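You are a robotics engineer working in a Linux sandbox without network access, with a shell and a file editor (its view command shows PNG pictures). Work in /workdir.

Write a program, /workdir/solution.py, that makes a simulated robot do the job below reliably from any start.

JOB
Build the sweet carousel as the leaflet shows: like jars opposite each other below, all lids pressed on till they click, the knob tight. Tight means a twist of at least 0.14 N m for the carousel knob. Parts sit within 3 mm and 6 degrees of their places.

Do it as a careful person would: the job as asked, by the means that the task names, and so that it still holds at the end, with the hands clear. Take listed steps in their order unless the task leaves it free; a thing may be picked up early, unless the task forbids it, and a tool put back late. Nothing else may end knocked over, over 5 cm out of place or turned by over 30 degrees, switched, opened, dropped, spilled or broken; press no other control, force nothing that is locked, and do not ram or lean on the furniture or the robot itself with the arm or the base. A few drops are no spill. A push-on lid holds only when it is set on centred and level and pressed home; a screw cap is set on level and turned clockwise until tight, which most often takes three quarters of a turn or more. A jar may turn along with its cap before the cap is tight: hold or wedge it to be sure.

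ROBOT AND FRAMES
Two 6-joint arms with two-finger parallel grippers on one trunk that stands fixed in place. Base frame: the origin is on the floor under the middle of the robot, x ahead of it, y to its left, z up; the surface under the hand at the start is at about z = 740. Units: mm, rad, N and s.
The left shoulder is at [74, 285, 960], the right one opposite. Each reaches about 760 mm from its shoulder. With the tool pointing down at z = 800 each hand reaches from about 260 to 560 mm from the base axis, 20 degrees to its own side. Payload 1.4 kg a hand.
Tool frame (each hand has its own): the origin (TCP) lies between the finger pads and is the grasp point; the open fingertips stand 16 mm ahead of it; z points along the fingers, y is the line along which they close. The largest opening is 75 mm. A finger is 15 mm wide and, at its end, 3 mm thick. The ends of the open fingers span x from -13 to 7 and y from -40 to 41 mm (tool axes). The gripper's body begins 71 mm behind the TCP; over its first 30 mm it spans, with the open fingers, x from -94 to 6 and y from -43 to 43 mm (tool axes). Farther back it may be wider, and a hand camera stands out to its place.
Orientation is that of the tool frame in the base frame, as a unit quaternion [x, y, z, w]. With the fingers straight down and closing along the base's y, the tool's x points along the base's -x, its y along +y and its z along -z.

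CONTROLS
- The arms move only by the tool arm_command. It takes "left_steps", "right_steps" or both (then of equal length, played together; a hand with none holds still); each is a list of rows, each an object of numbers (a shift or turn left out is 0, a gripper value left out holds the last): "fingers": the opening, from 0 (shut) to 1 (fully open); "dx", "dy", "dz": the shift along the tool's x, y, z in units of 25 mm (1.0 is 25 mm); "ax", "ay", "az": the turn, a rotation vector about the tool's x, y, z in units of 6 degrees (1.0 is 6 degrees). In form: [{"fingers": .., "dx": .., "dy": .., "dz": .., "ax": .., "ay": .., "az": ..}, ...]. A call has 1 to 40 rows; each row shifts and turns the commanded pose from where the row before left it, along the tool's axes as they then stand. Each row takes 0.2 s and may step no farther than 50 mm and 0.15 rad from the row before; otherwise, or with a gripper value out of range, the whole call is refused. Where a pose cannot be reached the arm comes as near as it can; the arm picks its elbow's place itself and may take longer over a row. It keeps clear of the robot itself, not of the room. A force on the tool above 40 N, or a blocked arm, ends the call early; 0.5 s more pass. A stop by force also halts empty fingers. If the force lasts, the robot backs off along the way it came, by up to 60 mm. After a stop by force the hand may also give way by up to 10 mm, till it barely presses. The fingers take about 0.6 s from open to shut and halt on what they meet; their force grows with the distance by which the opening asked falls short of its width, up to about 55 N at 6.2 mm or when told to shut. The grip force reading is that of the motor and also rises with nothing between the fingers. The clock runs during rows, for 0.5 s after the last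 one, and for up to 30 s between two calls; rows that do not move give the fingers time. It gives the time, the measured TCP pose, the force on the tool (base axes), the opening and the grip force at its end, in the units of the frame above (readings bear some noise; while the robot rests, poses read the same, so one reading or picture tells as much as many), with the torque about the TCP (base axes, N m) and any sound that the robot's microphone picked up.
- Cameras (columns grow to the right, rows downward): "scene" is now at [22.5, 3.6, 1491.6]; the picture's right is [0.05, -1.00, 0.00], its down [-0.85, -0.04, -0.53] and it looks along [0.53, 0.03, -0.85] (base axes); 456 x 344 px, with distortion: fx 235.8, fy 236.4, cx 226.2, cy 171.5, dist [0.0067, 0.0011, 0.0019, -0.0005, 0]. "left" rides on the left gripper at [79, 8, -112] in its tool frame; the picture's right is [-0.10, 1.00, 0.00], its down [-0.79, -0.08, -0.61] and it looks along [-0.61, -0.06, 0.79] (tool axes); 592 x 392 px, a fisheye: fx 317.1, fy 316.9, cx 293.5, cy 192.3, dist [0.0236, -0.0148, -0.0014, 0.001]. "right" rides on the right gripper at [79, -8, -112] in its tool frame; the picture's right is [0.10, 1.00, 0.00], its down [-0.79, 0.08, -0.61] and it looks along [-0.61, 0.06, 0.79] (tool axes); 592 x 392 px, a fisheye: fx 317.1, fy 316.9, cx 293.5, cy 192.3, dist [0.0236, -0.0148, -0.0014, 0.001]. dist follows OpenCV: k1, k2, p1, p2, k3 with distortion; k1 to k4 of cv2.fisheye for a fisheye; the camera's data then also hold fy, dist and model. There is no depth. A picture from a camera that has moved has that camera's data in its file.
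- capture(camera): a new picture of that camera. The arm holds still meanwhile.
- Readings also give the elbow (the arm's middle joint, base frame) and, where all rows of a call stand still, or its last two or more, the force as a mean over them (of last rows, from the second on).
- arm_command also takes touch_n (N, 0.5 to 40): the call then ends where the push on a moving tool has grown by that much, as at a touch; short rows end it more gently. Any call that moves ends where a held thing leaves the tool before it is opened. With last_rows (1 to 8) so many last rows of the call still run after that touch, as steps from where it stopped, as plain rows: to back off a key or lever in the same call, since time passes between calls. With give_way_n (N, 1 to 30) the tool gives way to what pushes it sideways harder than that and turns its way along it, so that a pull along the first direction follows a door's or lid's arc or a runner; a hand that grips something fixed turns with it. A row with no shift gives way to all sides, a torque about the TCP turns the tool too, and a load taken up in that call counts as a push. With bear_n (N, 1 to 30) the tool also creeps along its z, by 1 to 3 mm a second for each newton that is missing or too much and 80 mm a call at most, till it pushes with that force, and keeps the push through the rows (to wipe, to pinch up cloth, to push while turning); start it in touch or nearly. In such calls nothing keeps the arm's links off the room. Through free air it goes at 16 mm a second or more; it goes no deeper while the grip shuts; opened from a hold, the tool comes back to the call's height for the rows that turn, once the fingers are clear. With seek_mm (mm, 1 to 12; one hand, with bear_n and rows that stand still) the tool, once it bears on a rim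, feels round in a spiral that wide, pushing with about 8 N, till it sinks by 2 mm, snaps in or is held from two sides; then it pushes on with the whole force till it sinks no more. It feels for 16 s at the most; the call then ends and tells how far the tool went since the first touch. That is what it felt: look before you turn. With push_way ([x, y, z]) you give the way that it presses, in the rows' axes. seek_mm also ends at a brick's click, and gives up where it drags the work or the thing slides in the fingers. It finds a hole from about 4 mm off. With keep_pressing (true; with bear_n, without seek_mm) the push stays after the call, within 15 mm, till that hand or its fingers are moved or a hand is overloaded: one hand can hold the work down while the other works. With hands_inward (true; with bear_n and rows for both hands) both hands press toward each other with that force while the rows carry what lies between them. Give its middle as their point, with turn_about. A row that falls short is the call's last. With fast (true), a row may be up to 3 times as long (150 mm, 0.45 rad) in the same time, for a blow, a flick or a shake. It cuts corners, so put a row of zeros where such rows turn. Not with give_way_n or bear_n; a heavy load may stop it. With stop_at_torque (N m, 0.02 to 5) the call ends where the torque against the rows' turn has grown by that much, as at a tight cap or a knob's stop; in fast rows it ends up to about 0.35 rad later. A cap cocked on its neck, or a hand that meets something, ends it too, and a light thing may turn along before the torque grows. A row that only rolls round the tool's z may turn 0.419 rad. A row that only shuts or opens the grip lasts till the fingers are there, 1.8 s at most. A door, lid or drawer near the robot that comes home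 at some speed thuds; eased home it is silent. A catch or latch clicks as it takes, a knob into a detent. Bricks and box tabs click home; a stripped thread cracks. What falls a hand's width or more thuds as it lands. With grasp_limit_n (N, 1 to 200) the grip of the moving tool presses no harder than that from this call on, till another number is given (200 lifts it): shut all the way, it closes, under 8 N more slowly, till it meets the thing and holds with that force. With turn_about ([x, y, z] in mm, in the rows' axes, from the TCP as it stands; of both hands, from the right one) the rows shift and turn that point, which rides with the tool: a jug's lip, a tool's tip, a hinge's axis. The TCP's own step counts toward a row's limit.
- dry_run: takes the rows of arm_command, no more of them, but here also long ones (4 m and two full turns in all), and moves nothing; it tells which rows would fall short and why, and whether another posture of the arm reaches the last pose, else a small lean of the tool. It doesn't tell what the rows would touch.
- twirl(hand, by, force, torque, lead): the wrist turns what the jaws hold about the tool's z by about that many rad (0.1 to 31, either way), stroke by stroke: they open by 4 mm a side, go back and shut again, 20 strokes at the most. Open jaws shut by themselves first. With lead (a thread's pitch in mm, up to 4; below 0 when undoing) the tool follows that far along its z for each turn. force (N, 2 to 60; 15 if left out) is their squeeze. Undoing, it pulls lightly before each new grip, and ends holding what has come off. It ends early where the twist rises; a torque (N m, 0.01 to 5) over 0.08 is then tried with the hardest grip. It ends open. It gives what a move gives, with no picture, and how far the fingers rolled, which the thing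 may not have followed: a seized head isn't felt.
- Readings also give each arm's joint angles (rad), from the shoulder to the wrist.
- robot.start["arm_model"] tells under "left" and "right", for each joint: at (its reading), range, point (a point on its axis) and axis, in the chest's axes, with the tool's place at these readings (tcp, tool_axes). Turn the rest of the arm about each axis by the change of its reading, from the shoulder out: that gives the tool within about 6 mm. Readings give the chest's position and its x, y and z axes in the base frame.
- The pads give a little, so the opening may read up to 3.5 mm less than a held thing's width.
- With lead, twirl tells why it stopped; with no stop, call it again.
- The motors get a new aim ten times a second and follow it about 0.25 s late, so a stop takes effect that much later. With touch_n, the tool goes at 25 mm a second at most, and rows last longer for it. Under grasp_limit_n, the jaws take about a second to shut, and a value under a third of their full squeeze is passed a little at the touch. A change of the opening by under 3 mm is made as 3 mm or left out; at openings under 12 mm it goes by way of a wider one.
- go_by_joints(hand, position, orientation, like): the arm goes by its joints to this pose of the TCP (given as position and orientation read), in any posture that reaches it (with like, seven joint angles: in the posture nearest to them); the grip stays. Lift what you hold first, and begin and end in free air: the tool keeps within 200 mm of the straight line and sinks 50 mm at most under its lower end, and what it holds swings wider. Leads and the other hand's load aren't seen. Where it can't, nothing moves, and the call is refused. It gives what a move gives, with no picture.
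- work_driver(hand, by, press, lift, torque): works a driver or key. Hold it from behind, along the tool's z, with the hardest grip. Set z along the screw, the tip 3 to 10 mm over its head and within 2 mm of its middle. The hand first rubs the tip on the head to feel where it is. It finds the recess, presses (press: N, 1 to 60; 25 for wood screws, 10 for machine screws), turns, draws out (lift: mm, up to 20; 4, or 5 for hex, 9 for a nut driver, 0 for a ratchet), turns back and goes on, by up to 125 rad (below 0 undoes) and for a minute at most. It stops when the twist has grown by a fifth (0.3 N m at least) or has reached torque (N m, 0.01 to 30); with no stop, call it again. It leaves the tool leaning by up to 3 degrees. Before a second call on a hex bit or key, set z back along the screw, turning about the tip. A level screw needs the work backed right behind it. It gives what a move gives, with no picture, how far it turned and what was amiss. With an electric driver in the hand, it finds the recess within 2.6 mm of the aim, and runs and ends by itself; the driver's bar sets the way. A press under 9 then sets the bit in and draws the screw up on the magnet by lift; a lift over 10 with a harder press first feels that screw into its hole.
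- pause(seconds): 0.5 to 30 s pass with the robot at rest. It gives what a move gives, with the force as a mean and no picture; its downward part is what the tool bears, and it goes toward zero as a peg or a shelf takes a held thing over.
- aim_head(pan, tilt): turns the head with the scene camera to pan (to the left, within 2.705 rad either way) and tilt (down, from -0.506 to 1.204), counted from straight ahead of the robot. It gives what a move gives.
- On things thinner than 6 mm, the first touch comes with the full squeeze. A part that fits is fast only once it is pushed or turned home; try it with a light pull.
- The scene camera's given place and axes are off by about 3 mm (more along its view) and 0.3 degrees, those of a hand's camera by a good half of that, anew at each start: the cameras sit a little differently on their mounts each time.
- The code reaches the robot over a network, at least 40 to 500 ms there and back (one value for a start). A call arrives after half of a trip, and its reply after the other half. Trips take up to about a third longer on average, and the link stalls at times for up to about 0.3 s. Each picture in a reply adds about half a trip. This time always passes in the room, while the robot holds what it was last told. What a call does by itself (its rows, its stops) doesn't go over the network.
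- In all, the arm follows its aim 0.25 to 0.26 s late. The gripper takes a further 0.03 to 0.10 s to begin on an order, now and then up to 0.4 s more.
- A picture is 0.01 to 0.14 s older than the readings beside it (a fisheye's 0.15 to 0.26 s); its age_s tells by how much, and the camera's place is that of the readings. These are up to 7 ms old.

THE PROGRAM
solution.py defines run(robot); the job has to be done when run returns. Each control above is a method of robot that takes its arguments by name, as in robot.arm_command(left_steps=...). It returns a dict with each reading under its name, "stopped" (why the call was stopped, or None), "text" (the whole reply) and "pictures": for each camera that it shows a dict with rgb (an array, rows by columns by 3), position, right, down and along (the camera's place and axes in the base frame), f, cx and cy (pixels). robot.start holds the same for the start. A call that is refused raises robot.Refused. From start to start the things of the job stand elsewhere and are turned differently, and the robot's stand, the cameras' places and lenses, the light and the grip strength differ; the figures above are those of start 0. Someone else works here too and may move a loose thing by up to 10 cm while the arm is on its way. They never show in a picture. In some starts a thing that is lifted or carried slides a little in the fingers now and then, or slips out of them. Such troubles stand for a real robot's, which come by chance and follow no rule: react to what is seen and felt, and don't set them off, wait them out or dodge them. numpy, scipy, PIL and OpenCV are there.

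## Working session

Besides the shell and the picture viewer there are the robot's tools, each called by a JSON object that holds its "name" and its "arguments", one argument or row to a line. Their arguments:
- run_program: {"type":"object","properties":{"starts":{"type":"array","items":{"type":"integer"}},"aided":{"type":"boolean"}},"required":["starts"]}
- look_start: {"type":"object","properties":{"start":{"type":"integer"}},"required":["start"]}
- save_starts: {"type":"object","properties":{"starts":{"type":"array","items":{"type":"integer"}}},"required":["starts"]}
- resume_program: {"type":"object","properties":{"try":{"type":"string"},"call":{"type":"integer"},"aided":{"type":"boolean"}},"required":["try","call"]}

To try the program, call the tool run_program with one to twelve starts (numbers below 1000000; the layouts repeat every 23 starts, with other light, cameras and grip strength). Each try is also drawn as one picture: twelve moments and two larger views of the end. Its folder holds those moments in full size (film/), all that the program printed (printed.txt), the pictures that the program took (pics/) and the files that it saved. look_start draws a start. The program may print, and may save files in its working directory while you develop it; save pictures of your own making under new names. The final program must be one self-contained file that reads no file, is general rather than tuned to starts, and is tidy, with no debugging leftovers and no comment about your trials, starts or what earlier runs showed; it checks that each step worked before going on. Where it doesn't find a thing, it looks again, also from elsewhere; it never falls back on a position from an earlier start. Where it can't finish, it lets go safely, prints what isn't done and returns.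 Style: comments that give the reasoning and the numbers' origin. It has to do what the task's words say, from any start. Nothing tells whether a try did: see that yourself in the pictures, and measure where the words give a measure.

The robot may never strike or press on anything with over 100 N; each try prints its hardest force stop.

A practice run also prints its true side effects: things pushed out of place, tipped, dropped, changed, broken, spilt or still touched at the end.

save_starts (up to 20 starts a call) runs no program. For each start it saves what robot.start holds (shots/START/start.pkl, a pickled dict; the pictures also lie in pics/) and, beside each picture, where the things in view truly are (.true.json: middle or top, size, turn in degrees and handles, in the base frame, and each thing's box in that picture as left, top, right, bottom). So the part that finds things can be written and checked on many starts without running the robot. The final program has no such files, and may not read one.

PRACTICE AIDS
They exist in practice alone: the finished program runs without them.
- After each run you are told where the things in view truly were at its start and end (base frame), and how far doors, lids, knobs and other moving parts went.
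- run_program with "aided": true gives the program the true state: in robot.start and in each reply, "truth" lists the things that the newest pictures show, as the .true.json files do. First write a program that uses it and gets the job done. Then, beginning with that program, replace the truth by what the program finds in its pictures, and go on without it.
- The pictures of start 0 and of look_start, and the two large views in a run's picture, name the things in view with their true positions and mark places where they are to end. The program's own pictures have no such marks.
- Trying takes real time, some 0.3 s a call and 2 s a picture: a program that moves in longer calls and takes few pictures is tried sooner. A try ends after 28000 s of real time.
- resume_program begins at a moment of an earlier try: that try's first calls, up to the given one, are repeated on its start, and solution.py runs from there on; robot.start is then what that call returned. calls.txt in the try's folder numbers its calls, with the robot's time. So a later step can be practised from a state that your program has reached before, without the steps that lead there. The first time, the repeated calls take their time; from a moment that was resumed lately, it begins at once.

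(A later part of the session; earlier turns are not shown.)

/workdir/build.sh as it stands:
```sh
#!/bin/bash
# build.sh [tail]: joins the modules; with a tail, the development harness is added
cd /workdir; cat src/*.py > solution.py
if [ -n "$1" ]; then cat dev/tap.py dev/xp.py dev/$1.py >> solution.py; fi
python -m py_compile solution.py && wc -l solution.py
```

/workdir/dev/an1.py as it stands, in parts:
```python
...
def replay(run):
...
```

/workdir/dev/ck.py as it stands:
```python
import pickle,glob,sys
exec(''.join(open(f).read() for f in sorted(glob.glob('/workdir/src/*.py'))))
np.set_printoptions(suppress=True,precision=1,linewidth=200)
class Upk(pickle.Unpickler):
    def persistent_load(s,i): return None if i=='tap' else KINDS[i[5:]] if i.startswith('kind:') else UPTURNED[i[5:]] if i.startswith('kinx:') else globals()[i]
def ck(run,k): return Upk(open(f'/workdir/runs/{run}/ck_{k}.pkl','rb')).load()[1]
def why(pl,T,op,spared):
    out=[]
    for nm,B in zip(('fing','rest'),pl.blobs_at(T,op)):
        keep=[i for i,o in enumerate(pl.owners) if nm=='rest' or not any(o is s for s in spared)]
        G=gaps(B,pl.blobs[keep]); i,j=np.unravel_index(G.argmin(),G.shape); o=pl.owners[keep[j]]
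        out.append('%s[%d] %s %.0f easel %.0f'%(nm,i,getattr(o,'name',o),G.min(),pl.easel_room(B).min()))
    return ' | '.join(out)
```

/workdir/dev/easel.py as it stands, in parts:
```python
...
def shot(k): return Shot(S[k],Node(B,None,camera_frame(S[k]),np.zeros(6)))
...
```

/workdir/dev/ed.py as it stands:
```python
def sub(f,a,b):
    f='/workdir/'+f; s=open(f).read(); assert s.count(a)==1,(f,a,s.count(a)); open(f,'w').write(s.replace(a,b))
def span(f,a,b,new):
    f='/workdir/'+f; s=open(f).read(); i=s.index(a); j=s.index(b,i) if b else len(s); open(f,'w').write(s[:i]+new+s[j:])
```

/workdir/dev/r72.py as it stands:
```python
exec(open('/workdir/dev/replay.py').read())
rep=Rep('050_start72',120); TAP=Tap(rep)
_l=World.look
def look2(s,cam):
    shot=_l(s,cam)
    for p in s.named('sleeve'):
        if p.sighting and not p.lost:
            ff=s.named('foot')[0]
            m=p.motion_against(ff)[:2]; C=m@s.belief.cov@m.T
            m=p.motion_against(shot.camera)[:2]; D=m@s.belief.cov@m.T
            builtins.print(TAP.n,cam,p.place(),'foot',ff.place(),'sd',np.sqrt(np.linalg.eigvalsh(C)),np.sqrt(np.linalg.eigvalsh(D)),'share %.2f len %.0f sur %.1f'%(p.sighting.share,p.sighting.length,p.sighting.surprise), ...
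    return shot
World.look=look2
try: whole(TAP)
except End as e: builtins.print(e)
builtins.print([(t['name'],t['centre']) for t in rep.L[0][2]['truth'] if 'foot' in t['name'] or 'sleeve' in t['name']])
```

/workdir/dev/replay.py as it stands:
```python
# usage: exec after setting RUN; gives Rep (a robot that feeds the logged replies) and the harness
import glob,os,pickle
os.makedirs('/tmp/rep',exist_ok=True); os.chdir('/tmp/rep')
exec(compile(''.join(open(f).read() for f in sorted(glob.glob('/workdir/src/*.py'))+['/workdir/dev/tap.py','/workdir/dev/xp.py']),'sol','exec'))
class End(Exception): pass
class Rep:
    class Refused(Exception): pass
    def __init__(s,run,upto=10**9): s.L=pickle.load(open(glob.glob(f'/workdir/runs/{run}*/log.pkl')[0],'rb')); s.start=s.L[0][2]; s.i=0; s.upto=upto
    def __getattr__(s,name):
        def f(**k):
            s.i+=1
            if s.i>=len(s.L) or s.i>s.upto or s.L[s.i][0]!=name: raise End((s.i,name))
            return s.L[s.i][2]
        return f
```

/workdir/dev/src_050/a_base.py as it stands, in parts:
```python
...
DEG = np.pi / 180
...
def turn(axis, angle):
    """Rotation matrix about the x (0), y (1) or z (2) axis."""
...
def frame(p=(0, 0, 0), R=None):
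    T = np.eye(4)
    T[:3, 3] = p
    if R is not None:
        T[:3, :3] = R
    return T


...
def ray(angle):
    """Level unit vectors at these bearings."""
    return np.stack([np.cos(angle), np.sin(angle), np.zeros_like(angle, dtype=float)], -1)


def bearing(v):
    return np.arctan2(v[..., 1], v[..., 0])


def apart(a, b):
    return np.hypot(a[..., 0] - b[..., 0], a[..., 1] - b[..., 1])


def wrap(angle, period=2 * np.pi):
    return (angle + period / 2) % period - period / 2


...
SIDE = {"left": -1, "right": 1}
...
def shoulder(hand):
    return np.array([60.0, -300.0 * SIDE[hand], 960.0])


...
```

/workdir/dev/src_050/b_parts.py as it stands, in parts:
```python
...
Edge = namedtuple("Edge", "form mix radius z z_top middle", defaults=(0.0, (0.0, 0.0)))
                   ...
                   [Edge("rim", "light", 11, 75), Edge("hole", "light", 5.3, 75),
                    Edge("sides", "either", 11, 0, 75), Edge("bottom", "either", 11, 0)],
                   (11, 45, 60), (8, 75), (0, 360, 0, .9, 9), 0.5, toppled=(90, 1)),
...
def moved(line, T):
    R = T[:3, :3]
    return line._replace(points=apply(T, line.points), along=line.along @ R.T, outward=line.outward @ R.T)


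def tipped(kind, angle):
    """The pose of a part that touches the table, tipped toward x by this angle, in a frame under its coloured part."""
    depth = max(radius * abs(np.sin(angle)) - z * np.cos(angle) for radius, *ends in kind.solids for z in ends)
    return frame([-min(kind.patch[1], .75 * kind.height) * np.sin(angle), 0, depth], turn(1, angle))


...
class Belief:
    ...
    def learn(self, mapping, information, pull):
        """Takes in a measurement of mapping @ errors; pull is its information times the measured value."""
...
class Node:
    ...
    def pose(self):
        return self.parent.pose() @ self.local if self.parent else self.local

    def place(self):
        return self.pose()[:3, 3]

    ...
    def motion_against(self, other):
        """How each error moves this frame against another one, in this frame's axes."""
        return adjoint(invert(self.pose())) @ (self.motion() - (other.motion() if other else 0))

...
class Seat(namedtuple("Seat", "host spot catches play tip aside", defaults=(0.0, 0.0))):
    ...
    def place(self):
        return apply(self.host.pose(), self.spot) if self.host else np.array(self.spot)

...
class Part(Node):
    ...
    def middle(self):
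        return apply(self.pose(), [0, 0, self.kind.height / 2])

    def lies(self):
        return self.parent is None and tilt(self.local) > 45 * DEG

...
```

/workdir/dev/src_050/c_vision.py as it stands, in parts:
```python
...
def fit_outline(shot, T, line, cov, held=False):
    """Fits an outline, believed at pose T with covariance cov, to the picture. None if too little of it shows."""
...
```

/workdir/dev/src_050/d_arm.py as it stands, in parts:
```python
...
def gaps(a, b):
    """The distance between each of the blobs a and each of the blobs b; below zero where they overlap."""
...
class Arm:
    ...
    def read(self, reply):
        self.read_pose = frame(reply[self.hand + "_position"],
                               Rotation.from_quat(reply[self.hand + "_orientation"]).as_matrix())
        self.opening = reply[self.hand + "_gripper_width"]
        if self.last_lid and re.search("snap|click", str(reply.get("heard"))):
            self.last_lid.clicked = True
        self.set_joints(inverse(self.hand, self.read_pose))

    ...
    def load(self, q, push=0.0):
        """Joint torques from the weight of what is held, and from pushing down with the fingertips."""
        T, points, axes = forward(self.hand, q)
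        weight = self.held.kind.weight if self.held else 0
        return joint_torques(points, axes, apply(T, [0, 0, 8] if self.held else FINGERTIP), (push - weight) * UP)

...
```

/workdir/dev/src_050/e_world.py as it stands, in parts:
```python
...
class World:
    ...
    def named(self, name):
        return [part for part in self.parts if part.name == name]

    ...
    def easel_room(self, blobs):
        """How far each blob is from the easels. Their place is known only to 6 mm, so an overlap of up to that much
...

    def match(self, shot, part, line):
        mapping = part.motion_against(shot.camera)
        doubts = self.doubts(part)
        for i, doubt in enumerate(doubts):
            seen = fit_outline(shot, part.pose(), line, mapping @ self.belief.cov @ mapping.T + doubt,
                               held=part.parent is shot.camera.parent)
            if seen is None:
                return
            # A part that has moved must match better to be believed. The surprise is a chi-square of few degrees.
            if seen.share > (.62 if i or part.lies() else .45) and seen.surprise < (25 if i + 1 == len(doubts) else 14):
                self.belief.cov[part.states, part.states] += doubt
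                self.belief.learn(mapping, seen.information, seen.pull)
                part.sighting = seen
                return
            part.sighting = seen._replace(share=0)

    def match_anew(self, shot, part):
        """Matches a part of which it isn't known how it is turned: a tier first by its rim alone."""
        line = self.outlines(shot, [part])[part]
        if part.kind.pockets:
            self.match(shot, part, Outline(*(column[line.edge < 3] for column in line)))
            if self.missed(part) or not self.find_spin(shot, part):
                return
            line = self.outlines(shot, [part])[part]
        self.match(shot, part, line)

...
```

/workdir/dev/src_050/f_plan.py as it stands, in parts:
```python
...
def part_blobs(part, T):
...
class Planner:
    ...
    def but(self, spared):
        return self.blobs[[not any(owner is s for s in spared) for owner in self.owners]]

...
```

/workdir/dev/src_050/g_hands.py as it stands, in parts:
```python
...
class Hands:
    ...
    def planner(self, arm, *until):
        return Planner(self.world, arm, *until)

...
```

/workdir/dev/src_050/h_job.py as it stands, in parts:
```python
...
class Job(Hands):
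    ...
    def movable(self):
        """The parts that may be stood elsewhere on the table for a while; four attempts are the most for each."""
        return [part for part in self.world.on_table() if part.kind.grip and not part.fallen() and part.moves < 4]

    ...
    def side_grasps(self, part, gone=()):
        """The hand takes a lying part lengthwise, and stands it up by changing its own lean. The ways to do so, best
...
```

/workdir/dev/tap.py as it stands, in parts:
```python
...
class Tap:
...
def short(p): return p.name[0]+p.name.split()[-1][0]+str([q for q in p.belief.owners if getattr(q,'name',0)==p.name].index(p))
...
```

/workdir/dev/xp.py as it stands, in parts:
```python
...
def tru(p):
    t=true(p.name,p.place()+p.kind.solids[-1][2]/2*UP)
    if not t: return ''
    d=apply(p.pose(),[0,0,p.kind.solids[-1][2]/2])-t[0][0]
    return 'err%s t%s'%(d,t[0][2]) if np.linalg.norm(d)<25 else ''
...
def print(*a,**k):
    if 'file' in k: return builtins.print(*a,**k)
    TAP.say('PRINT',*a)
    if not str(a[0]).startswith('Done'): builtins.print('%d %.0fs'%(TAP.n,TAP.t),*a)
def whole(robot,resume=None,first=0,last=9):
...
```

```bash
cd /workdir && cat src/d_arm.py | sed -n 1,298p
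```

```text
# ---------------------------------------------------------------- an arm

FULL_OPENING = 75.0
FINGERTIP = np.array([6.5, 0, 16])      # the corner of the fingers that is lowest when the tool leans
# The joints are springs (N m / rad) with dry friction, so each stops short of its command by a dead band (rad), which
# grows with each N m that the joint bears, give or take a scatter. All were fitted to readings of moves and pushes.
STIFFNESS = np.array([80, 80, 80, 10, 10, 10.0])
DEAD_BAND, DEAD_BAND_PER_NM = np.array([[3.4, .6, 4.2, 3.6, 2.8, 3.6], [0, 1.2, .5, 2.7, 19, 0]]) / 1000
SCATTER = np.array([2.5, 5, 5.5, 6.5, 4, 4]) / 1000
# Mean and spread of the error model: the stand's shift (mm) and tilt; each joint's zero; the links' bending per N m
# at joints 2 to 5; each joint's backlash; and a small rest in each joint that changes as the arm moves on.
ARM_ERRORS = np.r_[np.zeros(12), .001, .002, .006, .004, np.full(6, -.001), np.zeros(6)]
ARM_SPREADS = np.r_[6, 4, 4, .012, .018, .005, np.full(6, .035), .003, .003, .006, .008, np.full(12, .0015)]


def blob(middle, radius=0.0, half_height=0.0, rounding=0.0):
    """Everything that can collide is an upright cylinder with a rounded skin; a ball is one of no size."""
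    return [*middle, radius, half_height, rounding]


def gaps(a, b):
    """The distance between each of the blobs a and each of the blobs b; below zero where they overlap."""
    a, b = a[:, None], b[None]
    across = apart(a, b) - a[..., 3] - b[..., 3]
    up = abs(a[..., 2] - b[..., 2]) - a[..., 4] - b[..., 4]
    return (np.hypot(np.maximum(across, 0), np.maximum(up, 0)) + np.minimum(np.maximum(across, up), 0)
            - a[..., 5] - b[..., 5])


def finger_balls():
    """One finger, its inner face at y = 0: a wedge 15 mm wide and 3 thick at its end, 70 wide and 22 thick near its
    root, where it flares out to the body's width."""
    balls = [(-70, 12, -57, 9), (-87, 13, -61, 8)]
    for z in (14.5, 6, -3, -13, -25, -39, -54):
        r = np.interp(z, (-55, 14.5), (11, 1.5))
        near, far = 7 - r, np.interp(z, (-62, -43, -11, 15), (-66, -52, -31, -8.6)) + r
        balls += [(x, r, z, r) for x in np.linspace(near, far, 3 if z > -10 else 4)]
    return np.array(balls)


FINGER = finger_balls()
# The camera's stalk, the gripper's body as the task gives it, and the wrist behind it.
BODY = np.array([(x, 0, -125, 9) for x in (50, 30, 10)]
                + [(x, y, -80, 15) for x in (-79, -56, -32, -9) for y in (-28, 0, 28)]
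                + [(x, y, -67, 4) for x in (-90, -44, 2) for y in (-39, -13, 13, 39)]
                + [(-44, 0, -125, 36), (-44, 0, -168, 40)], float)


class Drive:
    """How to command an arm so that its joints come to rest where they should. Rows are only steps from the robot's
    own aim, which can't be read and creeps a little with each call. A Kalman filter follows that aim, a passing offset
    of each joint and its friction (as a share of the usual), from where moves in free air end."""

    def __init__(self, hand, pose):
        self.hand, self.aim = hand, pose
        self.offset, self.friction = np.zeros(6), np.ones(6)
        self.sense = np.zeros(6)    # which way each joint last moved, from -1 to 1
        self.cov = np.zeros((18, 18))
        self.cov[12:, 12:] = .15 ** 2 * (1 + np.eye(6))
        self.doubt(.5)

    def doubt(self, shift, turned=None):
        """The aim may have moved by so many mm, and have turned by 5 mrad for each unless the angle is given."""
        spread = adjoint(self.aim) * np.repeat([shift, shift / 200 if turned is None else turned], 3)
        self.cov[:6, :6] += spread @ spread.T

    def command(self, q, dead_band):
        return q + self.offset + self.friction * dead_band * self.sense

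    def learn(self, q, dead_band):
        """The arm has come to rest in free air. q: the joint readings, less the joints' give under the load."""
        fade = np.repeat([1, .85, 1], 6)
        self.offset *= .85
        self.cov = self.cov * np.outer(fade, fade) + np.diag(np.repeat([0, .0015, 0], 6) ** 2)
        T, points, axes = forward(self.hand, self.command(q, dead_band))
        off, rates = T @ invert(self.aim), joint_motions(points, axes)
        mapping = np.hstack([np.eye(6), -rates, -rates * dead_band * self.sense])
        noise = rates * SCATTER ** 2 @ rates.T + np.diag(play(.1, .1) ** 2)
        gain = self.cov @ mapping.T @ np.linalg.inv(mapping @ self.cov @ mapping.T + noise)
        change = gain @ np.r_[off[:3, 3], rotvec(off[:3, :3])]
        self.cov -= gain @ mapping @ self.cov
        self.aim = nudge(change[:6]) @ self.aim
        self.offset += change[6:12]
        self.friction = np.clip(self.friction + change[12:], .3, 2)

    def rows_to(self, goal):
        """The rows that take the aim to this pose; each may hold 50 mm and 0.15 rad."""
        step, self.aim = invert(self.aim) @ goal, goal
        n = int(max(np.linalg.norm(step[:3, 3]) / 49, np.linalg.norm(rotvec(step[:3, :3])) / .147)) + 1
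        piece = rotvec(step[:3, :3]) / n
        shifts = [step[:3, 3] @ nudge(np.r_[0, 0, 0, i * piece])[:3, :3] / n for i in range(n)]
        rows = [np.r_[shift / 25, piece / (6 * DEG)].tolist() for shift in shifts]
        return [dict(zip(("dx", "dy", "dz", "ax", "ay", "az"), row)) for row in rows]


class Arm:
    """Knows where its tool truly is, as far as the belief does, and moves it there."""

    def __init__(self, robot, belief, hand):
        self.robot, self.belief, self.hand = robot, belief, hand
        self.errors = ARM_ERRORS.copy()
        belief.add(self, ARM_SPREADS)
        self.held, self.q, self.push = None, None, 0.0
        self.last_lid = None    # the lid that the hand touched last; a click may come as late as when it lets go
        self.read(robot.start)
        self.drive = Drive(hand, self.read_pose)
        self.mount = invert(self.read_pose) @ camera_frame(robot.start["pictures"][hand])
        self.camera = Node(belief, self, self.mount, play(1.6, 2, .2, .2))
        self.body = np.vstack([[*apply(self.mount, [0, 0, -9]), 17], BODY])

    def read(self, reply):
        self.read_pose = frame(reply[self.hand + "_position"],
                               Rotation.from_quat(reply[self.hand + "_orientation"]).as_matrix())
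        self.opening = reply[self.hand + "_gripper_width"]
        if self.last_lid and re.search("snap|click", str(reply.get("heard"))):
            self.last_lid.clicked = True
        self.set_joints(inverse(self.hand, self.read_pose))

    def set_joints(self, q):
        if self.q is not None:
            # The model's small rest is forgotten over a third of a radian of joint travel.
            kept, rest = np.exp(-np.linalg.norm(q - self.q) / .35), slice(self.states.stop - 6, self.states.stop)
            self.errors[-6:] *= kept
            self.belief.replace(rest, kept * np.eye(len(self.belief.cov))[rest])
            self.belief.cov[rest, rest] += np.diag((1 - kept ** 2) * ARM_SPREADS[-6:] ** 2)
        self.q, self.known = q, None

    def correct(self, change):
        self.errors += change
        self.known = None

    def load(self, q, push=0.0):
        """Joint torques from the weight of what is held, and from pushing down with the fingertips."""
        T, points, axes = forward(self.hand, q)
        weight = self.held.kind.weight if self.held else 0
        return joint_torques(points, axes, apply(T, [0, 0, 8] if self.held else FINGERTIP), (push - weight) * UP)

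    def burden(self, q):
        """Joint torques from the weight of the arm and of what it holds."""
        T, points, axes = forward(self.hand, q)
        torque = self.load(q)
        # Rough weights (N) of the upper arm, forearm, wrist and gripper, each borne by the joints before it.
        for joints, at, weight in ((2, points[1:3].mean(0), 15), (3, points[2:4].mean(0), 10),
                                   (4, points[4], 9), (5, points[5] + 80 * T[:3, 2], 7)):
            torque[:joints] += joint_torques(points, axes, at, -weight * UP)[:joints]
        return torque

    def dead_band(self, q):
        return DEAD_BAND + DEAD_BAND_PER_NM * abs(self.burden(q))

    def effects(self, q):
        """How the true joint angles depend on the errors that follow the stand's."""
        return np.hstack([np.eye(6), np.diag(self.burden(q))[:, 1:5], np.diag(self.drive.sense), np.eye(6)])

    def stand(self):
        return frame(shoulder(self.hand)) @ nudge(self.errors[:6]) @ frame(-shoulder(self.hand))

    def pose(self):
        if self.known is None:
            self.known = self.stand() @ forward(self.hand, self.q + self.effects(self.q) @ self.errors[6:])[0]
        return self.known

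    def motion(self):
        effects = self.effects(self.q)
        _, points, axes = forward(self.hand, self.q + effects @ self.errors[6:])
        J = np.zeros((6, len(self.belief.cov)))
        J[:, self.states] = np.hstack([adjoint(frame(shoulder(self.hand))),
                                       adjoint(self.stand()) @ joint_motions(points, axes) @ effects])
        return J

    def true_joints(self, T):
        return inverse(self.hand, invert(self.stand()) @ T)

    def joints_for(self, T):
        """The joint readings at which the tool truly stands at T."""
        q = self.true_joints(T)
        return q - self.effects(q) @ self.errors[6:]

    def room_in_joints(self, T):
        """How far (rad) the joints stay from their stops at T. An elbow within 0.16 rad of straight counts as one."""
        q = self.true_joints(T) - self.errors[6:12]
        return min((q - Q_LOW).min(), (Q_HIGH - q).min(), q[2] - .4)

    def shakiness(self, T):
        """A cost for an elbow under 0.5 rad from straight, where friction lets the hand stray by 10 mm."""
        return (max(.75 - self.true_joints(T)[2] + self.errors[8], 0) / .15) ** 2

    def balls(self, T, opening):
        """The fingers, at one opening or several, and the rest of the arm as balls (x, y, z, radius), with the tool
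        at T. The upper arm's four balls come last."""
        fingers = np.vstack([(FINGER + [0, width / 2, 0, 0]) * [1, side, 1, 1]
                             for width in np.ravel(opening) for side in (1, -1)])
        _, points, axes = forward(self.hand, inverse(self.hand, T))
        # The fifth joint's motor and its bracket stand out from the wrist, on the side away from the camera.
        out = -SIDE[self.hand] * axes[4]
        links = [(*(points[4] + 66 * out), 38), (*(points[3:5].mean(0) + 45 * out), 38)]
        links += [(*(points[i] + u * (points[i + 1] - points[i])), 48) for i in (2, 1) for u in (.25, .5, .75, 1)]
        fingers, body = (np.c_[apply(T, b[:, :3]), b[:, 3]] for b in (fingers, self.body))
        return fingers, np.vstack([body, links])

    def lowest(self, T, opening):
        """The height of the fingers' lowest point."""
        return min(z - radius for _, _, z, radius in self.balls(T, opening)[0])

    def send(self, aims, opening=None, **options):
        """Plays these commanded poses, at least a row for each; 40 rows fit into a call."""
        drive, rows = self.drive, []
        for aim in aims:
            rows += drive.rows_to(aim)
        if opening is not None:
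            rows[0]["fingers"] = float(np.clip(opening / FULL_OPENING, 0, 1))
        for first in range(0, len(rows), 40):
            reply = self.robot.arm_command(**{self.hand + "_steps": rows[first:first + 40]}, **options)
            self.read(reply)
            drive.doubt(.2, 0)
            if "out of reach" in reply["text"]:
                drive.doubt(15)
            if reply["stopped"]:
                # After a stop the robot aims at where it stands.
                drive.aim, drive.sense, self.push = self.read_pose, np.zeros(6), 0.0
                drive.doubt(3)
                raise Trouble(f"the {self.hand} arm was stopped: {reply['stopped']}")
        return reply

    def follow(self, poses, opening=None, free=True, push=0.0, rest=1):
        """Moves through these true tool poses, pushing down with so many newtons (one figure, or one for each pose).
        Each joint is commanded ahead by its dead band and by its give under the load. free: it ends in free air."""
        # A row that only moves the fingers lasts till they are there.
        drive, before = self.drive, self.q - self.load(self.q, self.push) / STIFFNESS
        aims = [] if opening is None else [drive.aim]
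        for T, self.push in zip(poses, np.broadcast_to(push, len(poses))):
            q = self.joints_for(T)
            q -= self.load(q, self.push) / STIFFNESS
            drive.sense, before = np.clip(drive.sense + (q - before) / .003, -1, 1), q
            aims.append(forward(self.hand, drive.command(q, self.dead_band(q)))[0])
        reply = self.send(aims + aims[-1:] * rest, opening)
        if free and self.short_of(poses[-1]) > 8:
            # Either the aim was lost or something is in the way; both call for starting from where the hand is.
            drive.doubt(15)
        if free:
            drive.learn(self.q - self.load(self.q) / STIFFNESS, self.dead_band(self.q))
        return reply

    def short_of(self, T):
        return np.linalg.norm(self.pose()[:3, 3] - T[:3, 3])

    def move(self, T, step=12, **options):
        """A straight move that starts and ends gently, with rows of this many mm at the most."""
        return self.follow(self.eased(partial(between, self.pose(), T), step), **options)

    def eased(self, path, step):
        """Poses along path(0..1). A radian of turning counts as 300 mm and one of the elbow as 200: near full stretch
        the elbow must swing far for each millimetre, which sets the arm rocking unless it is done slowly."""
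        shares = np.linspace(0, 1, 7)
        poses = [path(u) for u in shares]
        whole = invert(poses[0]) @ poses[-1]
        length = max(np.linalg.norm(whole[:3, 3]), 300 * np.linalg.norm(rotvec(whole[:3, :3])), 1)
        way = np.r_[0, np.cumsum(np.maximum(length / 6, 200 * abs(np.diff([self.true_joints(T)[2] for T in poses]))))]
        return [path(u) for u in np.interp(way[-1] * pace(way[-1] / step), way, shares)]

    def swing(self, stops, step):
        """Poses for swinging about the shoulder from each of these poses to the next."""
        legs = [(a, b) for a, b in zip(stops, stops[1:]) if not np.allclose(a, b)] or [(stops[0], stops[-1])]
        return [T for leg in legs for T in self.eased(partial(swung, self.hand, *leg), step)]

    def strength(self, T):
        """The hardest push (N) at T: an arm counts as blocked once its command runs 130 mm or 0.43 rad ahead."""
        q = self.joints_for(T)
        step = invert(forward(self.hand, q)[0]) @ forward(self.hand, q - self.load(q, 20) / STIFFNESS)[0]
        return 20 * min(125 / np.linalg.norm(step[:3, 3]), .41 / np.linalg.norm(rotvec(step[:3, :3])))

    def grip(self, opening, **options):
        return self.send([self.drive.aim] * 2, opening, **options)


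def between(A, B, u):
    """The pose at the share u of the straight way from A to B."""
    turned = nudge(np.r_[0, 0, 0, u * rotvec(A[:3, :3].T @ B[:3, :3])])[:3, :3]
    return frame(A[:3, 3] + u * (B[:3, 3] - A[:3, 3]), A[:3, :3] @ turned)


def pace(steps):
    """Shares up to 1 on a cosine's pace, for a way that is so many of its longest steps long."""
    n = max(3, int(np.ceil(np.pi / 2 * steps)))
    return (1 - np.cos(np.pi * np.arange(1, n + 1) / n)) / 2


def swung(hand, A, B, u):
    """The pose at the share u of a swing about the shoulder from A to B; it stays in reach where both ends are."""
    hub = frame(shoulder(hand))
    a, b = (bearing(T[:3, 3] - hub[:3, 3]) for T in (A, B))
    flat_a, flat_b = (frame(R=turn(2, -angle)) @ invert(hub) @ T for angle, T in ((a, A), (b, B)))
    flat = between(flat_a, flat_b, u)
    # Far out it keeps to the chord, since an arc would bulge toward whatever stands behind the parts.
    flat[0, 3] = max(min(flat[0, 3], 350), flat[0, 3] * np.cos((b - a) / 2) / np.cos((b - a) * (u - .5)))
    return hub @ frame(R=turn(2, a + u * (b - a))) @ flat
```

```bash
sleep 500; cat /workdir/v/alt1.log /workdir/v/alt2.log
```

```text
153 378s Trying again, as the left arm was stopped: stopped in row 6 (left hand): the held thing left the tool; the commanded pose is now the measured one.
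661 1612s end
048_start58 661 661 1192
597 1388s end
048_start65 597 597 796
106 275s Trying again, as the right arm was stopped: stopped in row 6 (right hand): the held thing left the tool; the commanded pose is now the measured one.
341 755s Trying again, as the left arm was stopped: stopped in row 6 (left hand): the held thing left the tool; the commanded pose is now the measured one.
629 1445s end
048_start66 629 629 1039
588 1412s end
050_start71 588 588 963
120 287s Trying again, as the fingers closed to 0 mm on the sleeve.
131 317s Trying again, as no arm can pick the fallen sleeve up.
131 317s Trying again, as no arm can pick the fallen sleeve up.
131 317s Trying again, as no arm can pick the fallen sleeve up.
142 358s Trying again, as no arm can pick the fallen sleeve up.
142 358s Trying again, as no arm can pick the fallen sleeve up.
142 358s GIVING UP no arm can pick the fallen sleeve up
143 364s end
050_start72 143 143 470
446 1168s Trying again, as the left arm was stopped: stopped in row 6 (left hand): the held thing left the tool; the commanded pose is now the measured one.
634 1591s end
048_start61 634 634 939
617 1614s end
048_start62 617 617 957
631 1513s end
050_start74 631 631 858
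123 310s Trying again, as the right arm was stopped: stopped in row 5 (right hand): the held thing left the tool; the commanded pose is now the measured one.
614 1451s end
050_start76 614 614 894
```

```bash
sleep 420; cd /workdir; cat > dev/alt2.py <<'EOF'
import pickle,glob,numpy as np
R=[r for f in sorted(glob.glob('/workdir/v/alt_*.pkl')) for r in pickle.load(open(f,'rb'))]
print(len(R))
def show(r): print(r[0],r[1],'F' if r[2] else 'S',r[3],'e%.1f'%r[4],'| sh %.2f len %.0f sur %.0f e %.1f st %.1f'%tuple(r[5:10]),'| sh %.2f len %.0f sur %.0f e %.1f st %.1f'%tuple(r[10:15]))
ok0=lambda r:r[5]>.45 and r[7]<14
ok1=lambda r:r[10]>.62 and r[12]<25
print('second taken now')
A=[r for r in R if not np.isnan(r[5]) and not ok0(r) and ok1(r)]
print(len(A))
for r in A:
    if r[14]>2 or r[13]>3: show(r)
print('first taken, second better')
B=[r for r in R if ok0(r) and ok1(r) and r[10]>r[5]+.15]
print(len(B))
for r in B:
    if r[14]>2: show(r)
EOF
python dev/alt2.py
```

```text
14238
second taken now
15
048_start58 57 F wl3 e0.6 | sh 0.36 len 42 sur 0 e 0.6 st 0.0 | sh 0.73 len 41 sur 11 e 22.3 st 22.9
048_start58 62 F wl3 e22.3 | sh 0.20 len 22 sur 0 e 22.3 st 0.0 | sh 1.00 len 22 sur 9 e 0.7 st 21.9
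048_start61 218 F ss0 e0.4 | sh 0.22 len 17 sur 0 e 0.4 st 0.0 | sh 0.64 len 17 sur 1 e 7.2 st 7.5
048_start65 290 F ss0 e0.2 | sh 0.31 len 12 sur 0 e 0.2 st 0.0 | sh 1.00 len 12 sur 1 e 8.3 st 8.2
048_start65 306 F ss0 e15.5 | sh 0.37 len 107 sur 7 e 14.0 st 2.1 | sh 0.73 len 111 sur 6 e 1.6 st 17.2
048_start66 30 F gj1 e0.3 | sh 0.95 len 316 sur 15 e 2.6 st 2.3 | sh 1.00 len 317 sur 5 e 2.6 st 2.3
048_start66 108 S wl3 e1.3 | sh 0.40 len 21 sur 0 e 1.3 st 0.0 | sh 0.63 len 21 sur 2 e 12.1 st 10.8
050_start71 106 F ss0 e0.0 | sh 0.44 len 47 sur 1 e 0.1 st 0.1 | sh 0.87 len 47 sur 1 e 5.5 st 5.5
050_start72 99 F ss0 e1.3 | sh 0.35 len 20 sur 0 e 1.2 st 0.1 | sh 0.88 len 20 sur 3 e 12.7 st 11.4
050_start74 8 F wl3 e1.2 | sh 0.84 len 144 sur 14 e 1.7 st 2.9 | sh 0.84 len 145 sur 1 e 3.0 st 3.7
050_start74 39 F ff0 e1.7 | sh 0.41 len 61 sur 0 e 1.7 st 0.1 | sh 0.93 len 64 sur 0 e 4.2 st 2.6
050_start74 150 F ss0 e1.4 | sh 0.41 len 146 sur 0 e 1.3 st 0.0 | sh 0.69 len 150 sur 0 e 3.9 st 2.8
050_start81 126 F ss0 e1.1 | sh 0.29 len 14 sur 0 e 1.0 st 0.1 | sh 0.64 len 14 sur 0 e 1.9 st 2.8
first taken, second better
60
048_start58 48 F wl3 e0.6 | sh 0.59 len 105 sur 0 e 0.6 st 0.0 | sh 0.78 len 105 sur 0 e 2.9 st 2.8
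048_start61 36 F ff0 e0.7 | sh 0.63 len 38 sur 0 e 0.6 st 0.2 | sh 1.00 len 41 sur 0 e 3.9 st 3.4
048_start61 188 F ss0 e0.5 | sh 0.58 len 38 sur 0 e 0.6 st 0.2 | sh 0.86 len 30 sur 2 e 11.0 st 10.6
048_start62 42 F ff0 e0.8 | sh 0.47 len 58 sur 0 e 0.9 st 0.1 | sh 0.78 len 59 sur 1 e 6.2 st 5.4
048_start66 30 F lj1 e0.1 | sh 0.55 len 36 sur 0 e 0.1 st 0.0 | sh 1.00 len 36 sur 1 e 5.6 st 5.5
048_start66 77 F mj0 e2.0 | sh 0.80 len 25 sur 0 e 1.9 st 0.0 | sh 0.97 len 24 sur 0 e 4.5 st 2.9
048_start66 110 F ss0 e1.8 | sh 0.70 len 67 sur 3 e 1.6 st 0.1 | sh 0.94 len 67 sur 0 e 2.5 st 3.2
048_start66 200 F ss0 e1.7 | sh 0.55 len 59 sur 2 e 1.5 st 0.2 | sh 0.73 len 59 sur 0 e 2.7 st 3.2
050_start71 51 S wl2 e0.4 | sh 0.70 len 40 sur 0 e 0.4 st 0.0 | sh 1.00 len 40 sur 0 e 3.0 st 2.6
050_start71 73 S wl2 e0.4 | sh 0.70 len 40 sur 0 e 0.4 st 0.0 | sh 1.00 len 40 sur 0 e 3.0 st 2.6
050_start71 76 S wl2 e0.4 | sh 0.70 len 40 sur 0 e 0.4 st 0.0 | sh 1.00 len 40 sur 0 e 3.1 st 2.7
050_start71 202 S wl2 e0.4 | sh 0.49 len 24 sur 0 e 0.4 st 0.0 | sh 0.77 len 24 sur 1 e 7.1 st 6.8
050_start71 259 F ss0 e0.3 | sh 0.79 len 36 sur 1 e 0.4 st 0.1 | sh 1.00 len 41 sur 0 e 3.1 st 2.8
050_start72 114 F ss0 e12.8 | sh 0.69 len 57 sur 2 e 15.4 st 7.9 | sh 0.88 len 55 sur 2 e 3.6 st 9.9
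050_start72 116 F ss0 e15.4 | sh 0.56 len 79 sur 1 e 15.3 st 0.4 | sh 0.90 len 86 sur 3 e 2.5 st 13.0
050_start73 32 F wl3 e1.4 | sh 0.82 len 31 sur 0 e 1.3 st 0.0 | sh 1.00 len 31 sur 1 e 7.0 st 8.3
050_start73 37 F ff0 e1.6 | sh 0.80 len 38 sur 0 e 1.6 st 0.1 | sh 1.00 len 41 sur 0 e 4.2 st 2.8
050_start73 132 F wl3 e1.0 | sh 0.84 len 17 sur 0 e 1.0 st 0.0 | sh 1.00 len 17 sur 0 e 2.3 st 2.7
050_start73 226 F ss0 e2.0 | sh 0.72 len 13 sur 0 e 2.1 st 0.1 | sh 0.89 len 13 sur 0 e 6.3 st 4.8
050_start73 259 F mj0 e2.4 | sh 0.58 len 27 sur 0 e 2.4 st 0.0 | sh 0.95 len 29 sur 0 e 4.0 st 3.0
050_start74 11 F st0 e2.1 | sh 0.67 len 26 sur 0 e 2.2 st 0.2 | sh 1.00 len 21 sur 0 e 5.5 st 4.0
050_start75 13 F ww0 e1.7 | sh 0.57 len 27 sur 0 e 1.7 st 0.1 | sh 0.74 len 30 sur 0 e 1.3 st 2.6
050_start75 23 F ff0 e0.7 | sh 0.63 len 33 sur 0 e 0.9 st 0.2 | sh 0.81 len 37 sur 0 e 2.8 st 2.9
050_start76 19 F lj0 e0.0 | sh 0.82 len 37 sur 0 e 0.1 st 0.1 | sh 0.98 len 37 sur 0 e 2.1 st 2.1
050_start79 177 F wl0 e0.6 | sh 0.83 len 207 sur 0 e 0.4 st 0.3 | sh 0.98 len 204 sur 1 e 2.6 st 2.7
050_start80 18 S wl3 e0.8 | sh 0.70 len 32 sur 0 e 0.8 st 0.0 | sh 0.98 len 32 sur 0 e 4.3 st 4.2
050_start80 36 F ff0 e0.7 | sh 0.59 len 193 sur 2 e 1.9 st 1.4 | sh 0.79 len 188 sur 2 e 3.4 st 3.7
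050_start80 42 F mj1 e0.6 | sh 0.83 len 32 sur 0 e 0.7 st 0.0 | sh 1.00 len 30 sur 0 e 3.4 st 3.2
050_start80 52 S wl3 e0.7 | sh 0.70 len 32 sur 0 e 0.7 st 0.0 | sh 0.98 len 32 sur 0 e 4.0 st 4.4
050_start80 74 S wl3 e0.8 | sh 0.70 len 32 sur 0 e 0.8 st 0.0 | sh 0.93 len 32 sur 0 e 4.1 st 4.4
050_start80 77 S wl3 e0.8 | sh 0.70 len 32 sur 0 e 0.8 st 0.0 | sh 0.93 len 32 sur 0 e 4.1 st 4.4
```

```bash
cd /workdir && cat v/alt1.log v/alt2.log | grep -E "^0" ; pkill -f dev/alt.py; PYTHONPATH=dev python - <<'EOF'
from ed import *
sub('src/b_parts.py','''Edge("sides", "either", 11, 0, 75), Edge("bottom", "either", 11, 0)],''','''Edge("sides", "either", 11, 0, 75), Edge("bottom", "either", 11, 0), Edge("top", "either", 11, 75)],''')
EOF
python dev/r72.py | tail -9
```

```text
048_start58 661 661 1192
048_start65 597 597 796
048_start66 629 629 1039
050_start71 588 588 963
050_start73 566 566 861
050_start75 632 632 823
050_start77 602 602 821
050_start81 605 605 967
050_start72 143 143 470
048_start61 634 634 939
048_start62 617 617 957
050_start74 631 631 858
050_start76 614 614 894
050_start79 604 604 952
050_start80 609 609 793
050_start82 621 621 913
84 right [677.1  76.5 740. ] foot [511.3  95.5 740. ] sd [0.4 0.6] [0.2 0.3] share 0.66 len 19 sur 0.2 eye [375.9 -53.1 886.7]
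90 right [677.1  76.6 740. ] foot [511.5  95.6 740. ] sd [0.4 0.6] [0.2 0.3] share 0.63 len 17 sur 0.0 eye [345.5 -77.2 917.7]
92 right [677.2  76.5 740. ] foot [511.5  95.6 740. ] sd [0.4 0.6] [0.2 0.3] share 0.73 len 40 sur 0.1 eye [ 382.4 -185.8  880.1]
94 right [677.3  76.5 740. ] foot [511.5  95.5 740. ] sd [0.3 0.6] [0.2 0.3] share 0.70 len 54 sur 0.8 eye [ 462.2 -168.2  861.4]
99 right [677.2  76.4 740. ] foot [511.5  95.6 740. ] sd [0.3 0.6] [0.2 0.3] share 0.47 len 27 sur 0.1 eye [326.8  82.1 896.2]
101 right [677.2  76.4 740. ] foot [511.5  95.6 740. ] sd [0.3 0.6] [0.2 0.3] share 0.80 len 22 sur 0.1 eye [326.2  81.1 873.7]
111 right [677.2  76.4 740. ] foot [511.8  95.8 740. ] sd [0.5 0.6] [0.2 0.3] share 0.61 len 22 sur 0.1 eye [287.2  73.9 904.1]
(114, 'arm_command')
[('carousel foot', [510.0, 93.0, 850.0]), ('spindle sleeve', [676.0, 73.0, 777.0])]
```

```bash
cd /workdir && PYTHONPATH=dev python - <<'EOF'
from ed import *
span('src/e_world.py','    def match(self, shot, part, line):','    def match_anew(self, shot, part):','''    def match(self, shot, part, line):
        """Fits a part's outline where it is believed to be, and if that suits badly, as if it had been moved."""
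        mapping, doubts, best = part.motion_against(shot.camera), self.doubts(part), None
        for i, doubt in enumerate(doubts):
            seen = fit_outline(shot, part.pose(), line, mapping @ self.belief.cov @ mapping.T + doubt,
                               held=part.parent is shot.camera.parent)
            if seen is None:
                break
            part.sighting = seen._replace(share=0)
            # A part that has moved must match better to be believed. The surprise is a chi-square of few degrees.
            least = max(.8, best[0].share + .25) if best else .62 if i or part.lies() else .45
            if seen.share > least and seen.surprise < (25 if i + 1 == len(doubts) else 14):
                best = seen, doubt
            # On the table, under 50 px of outline would soon find some other edge to match.
            if best and best[0].share > .75 or part.parent is None and seen.length < 50:
                break
        if best:
            part.sighting = best[0]
            self.belief.cov[part.states, part.states] += best[1]
            self.belief.learn(mapping, part.sighting.information, part.sighting.pull)

''')
EOF
sed -n '/def match(self/,/def find_spin/p' src/e_world.py; cat dev/ed.py
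```

```text
    def match(self, shot, part, line):
        """Fits a part's outline where it is believed to be, and if that suits badly, as if it had been moved."""
        mapping, doubts, best = part.motion_against(shot.camera), self.doubts(part), None
        for i, doubt in enumerate(doubts):
            seen = fit_outline(shot, part.pose(), line, mapping @ self.belief.cov @ mapping.T + doubt,
                               held=part.parent is shot.camera.parent)
            if seen is None:
                break
            part.sighting = seen._replace(share=0)
            # A part that has moved must match better to be believed. The surprise is a chi-square of few degrees.
            least = max(.8, best[0].share + .25) if best else .62 if i or part.lies() else .45
            if seen.share > least and seen.surprise < (25 if i + 1 == len(doubts) else 14):
                best = seen, doubt
            # On the table, under 50 px of outline would soon find some other edge to match.
            if best and best[0].share > .75 or part.parent is None and seen.length < 50:
                break
        if best:
            part.sighting = best[0]
            self.belief.cov[part.states, part.states] += best[1]
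            self.belief.learn(mapping, part.sighting.information, part.sighting.pull)

    def match_anew(self, shot, part):
        """Matches a part of which it isn't known how it is turned: a tier first by its rim alone."""
        line = self.outlines(shot, [part])[part]
        if part.kind.pockets:
            self.match(shot, part, Outline(*(column[line.edge < 3] for column in line)))
            if self.missed(part) or not self.find_spin(shot, part):
                return
            line = self.outlines(shot, [part])[part]
        self.match(shot, part, line)

    def find_spin(self, shot, tier):
def sub(f,a,b):
    f='/workdir/'+f; s=open(f).read(); assert s.count(a)==1,(f,a,s.count(a)); open(f,'w').write(s.replace(a,b))
def span(f,a,b,new):
    f='/workdir/'+f; s=open(f).read(); i=s.index(a); j=s.index(b,i) if b else len(s); open(f,'w').write(s[:i]+new+s[j:])
```

```bash
cd /workdir && cat > dev/alt3.py <<'EOF'
import sys
exec(open('/workdir/dev/replay.py').read())
World.look=_look
_m=World.match; _f=fit_outline; FITS=[]
def fit_outline(*a,**k):
    r=_f(*a,**k); FITS.append(r); return r
def match(s,shot,part,line):
    FITS.clear(); before=tru(part); p0=part.place(); _m(s,shot,part,line)
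    if part.sighting and part.sighting.share and part.sighting is not FITS[0]:
        builtins.print(RUN,TAP.n,short(part),'held' if part.parent else '',[('%.2f/%d/%d'%(f.share,f.length,f.surprise)) for f in FITS if f],before,'->',tru(part),'%.1f'%np.linalg.norm(part.place()-p0))
World.match=match
for RUN in sys.argv[1:]:
    rep=Rep(RUN); TAP=Tap(rep)
    try: whole(TAP)
    except End as e: builtins.print('diverged',e)
    builtins.print(RUN,rep.i,len(rep.L)-1,flush=True)
EOF
export OMP_NUM_THREADS=1 OPENBLAS_NUM_THREADS=1
python dev/alt3.py 048_start58 048_start65 048_start66 050_start71 050_start73 > v/alt1.log 2>&1 &
python dev/alt3.py 048_start61 048_start62 050_start74 050_start76 050_start79 > v/alt2.log 2>&1 & wait; grep -hE "^0|diverged" v/alt1.log v/alt2.log | cut -c1-200
```

```text
048_start58 6 wl3  ['0.68/85/21', '0.68/85/2'] err[11.6 -7.2  0.5] t0 -> err[ 1.7 -2.7  0.5] t0 10.9
048_start58 182 gj0 held ['0.54/299/15', '0.93/295/3'] err[ 2.4 -2.1  5.9] t0 -> err[ 2.  -2.6  0.7] t0 5.3
diverged (248, 'arm_command')
048_start58 248 661
048_start65 6 kk0  ['0.44/66/0', '0.89/66/0']  ->  2.2
048_start65 60 lt0 held ['0.52/1136/0', '0.81/1134/0'] err[ 6.1  0.3 -0.5] t0 -> err[ 6.3  0.3 -0.5] t0 0.1
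048_start65 219 wl2  ['0.65/200/1', '0.93/199/0'] err[ 6.  -0.7  0.5] t0 -> err[ 4.8 -1.   0.5] t0 1.2
048_start65 360 kk0 held ['0.69/169/0', '0.93/172/1', '0.95/172/0']  ->  1.2
diverged (363, 'capture')
048_start65 363 597
048_start66 6 wl2  ['0.31/122/1', '0.82/121/0'] err[4.1 2.7 0.5] t0 -> err[ 4.5 -1.5  0.5] t0 4.2
048_start66 6 lj1  ['0.55/103/0', '0.95/102/0'] err[4.2 4.  0.5] t0 -> err[7.7 0.4 0.5] t0 5.0
048_start66 11 wl2  ['0.52/162/2', '0.92/163/1'] err[3.8 1.8 0.5] t0 -> err[-0.6 -0.8  0.5] t0 5.1
048_start66 11 mj1  ['0.45/83/0', '0.89/79/0'] err[4.3 1.7 0.5] t0 -> err[2.9 1.9 0.5] t0 1.4
048_start66 30 gj1  ['0.99/315/14', '1.00/316/5'] err[2.4 2.7 0.5] t0 -> err[0.7 5.6 0.5] t0 3.4
diverged (336, 'arm_command')
048_start66 336 629
050_start71 6 lt0  ['0.72/708/4', '0.98/704/3'] err[3.8 6.4 0. ] t0 -> err[-1.4  3.2  0. ] t0 6.0
diverged (24, 'arm_command')
050_start71 24 588
050_start73 6 bl2  ['0.63/108/0', '1.00/108/0']  ->  1.5
050_start73 6 lt0  ['0.41/68/0', '0.82/71/0'] err[10.9 -1.2  0. ] t0 -> err[11.1 -1.9  0. ] t0 0.7
diverged (321, 'arm_command')
050_start73 321 566
048_start61 6 wl3  ['0.32/82/0', '0.89/82/0'] err[3.3 2.  0.5] t0 -> err[5.3 3.3 0.5] t0 2.3
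diverged (68, 'arm_command')
048_start61 68 634
048_start62 6 kk0  ['0.22/64/0', '0.80/64/0']  ->  2.8
048_start62 42 ff0  ['0.47/58/0', '0.83/58/0'] err[-2.   3.7  0.5] t0 -> err[2.8 1.8 0.5] t0 5.1
048_start62 247 ss0  ['0.51/60/0', '1.00/64/0'] err[-2.9  4.5  0.5] t0 -> err[-2.4  5.4  0.5] t0 1.0
diverged (329, 'arm_command')
048_start62 329 617
050_start74 6 bl2  ['0.21/115/0', '0.82/116/0']  ->  3.6
050_start74 6 lt0  ['0.55/519/2', '0.87/521/2'] err[7.1 3.9 0. ] t0 -> err[4.7 2.5 0. ] t0 2.8
050_start74 11 ff0  ['0.00/86/0', '1.00/85/0'] err[4.9 0.  0.5] t0 -> err[8.4 3.1 0.5] t0 4.7
050_start74 11 mj2  ['0.50/85/0', '0.93/84/0'] err[4.4 0.6 0.5] t0 -> err[7.1 2.4 0.5] t0 3.2
050_start74 39 ff0  ['0.41/60/0', '0.93/64/0'] err[4.6 0.8 0.5] t0 -> err[ 6.6 -0.7  0.5] t0 2.5
050_start74 150 ss0  ['0.42/148/0', '0.66/156/0'] err[ 2.2 -1.   0.5] t0 -> err[ 0.3 -3.1  0.5] t0 2.8
050_start74 631 631
050_start76 6 ss0  ['0.68/149/0', '0.96/149/0'] err[-2.5  1.4  0.5] t0 -> err[-0.7  1.8  0.5] t0 1.9
050_start76 6 gj1  ['0.42/77/0', '0.68/74/0'] err[-4.   2.2  0.5] t0 -> err[-0.5 -0.2  0.5] t0 4.3
diverged (42, 'arm_command')
050_start76 42 614
050_start79 6 ss0  ['0.29/124/0', '0.91/113/0'] err[ 3.8 -1.3  0.5] t0 -> err[ 5.4 -0.8  0.5] t0 1.7
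diverged (37, 'arm_command')
050_start79 37 604
```

```bash
cd /workdir && cat > dev/lie.py <<'EOF'
# how often a part that has toppled near where it stood can be picked up
exec(open('/workdir/dev/ck.py').read())
import time
rng=np.random.default_rng(int(sys.argv[1]))
STAGE={'grape jar':2,'lemon jar':2,'sleeve':4,'knob':6,'mint jar':7}
res=[]
for run in sorted(glob.glob('/workdir/runs/050_*'))[int(sys.argv[1])::2]:
    run=run.split('/')[-1]
    for name,k in STAGE.items():
        try: job=ck(run,k)
        except FileNotFoundError: continue
        for part in job.world.named(name):
            keep=part.local
            for _ in range(20):
                T=frame(keep[:3,3]+rng.uniform(10,70)*ray(rng.uniform(0,7)),turn(2,rng.uniform(0,7)))@tipped(part.kind,part.kind.toppled[0]*DEG)
                pl=job.planner(job.arms[0]); B=np.array(part_blobs(part,T))
                if gaps(B,pl.but((part,'table'))).min()>-3 and pl.easel_room(B).min()>3: break
            part.local=T; t=time.time()
            w=job.side_grasps(part); w2=w or job.side_grasps(part,job.movable())
            d=min(apart(part.middle(),shoulder(h)) for h in SIDE)
            res.append((name,bool(w),bool(w2)))
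            if not w2: print(run,name,part.middle().round(),'d %.0f'%d,'dir',[round(wrap(2*(bearing(T[:3,2])-bearing(part.middle()-shoulder(h))))/2/DEG) for h in SIDE],'%.1fs'%(time.time()-t),flush=True)
            part.local=keep
print(len(res),sum(r[1] for r in res),sum(r[2] for r in res))
EOF
export OMP_NUM_THREADS=1 OPENBLAS_NUM_THREADS=1; python dev/lie.py 0 > v/l0.log 2>&1 & python dev/lie.py 1 > v/l1.log 2>&1; wait; cat v/l0.log v/l1.log
```

```text
050_start79 grape jar [445. -71. 767.] d 448 dir [36, -38] 0.3s
54 49 53
050_start80 mint jar [748. 307. 763.] d 688 dir [53, 12] 0.1s
49 46 48
```

```bash
cd /workdir && awk 'length>120{print FILENAME": "FNR}' src/*.py; ./build.sh t8 && cp -r src dev/src_051
```

```text
2653 solution.py
```

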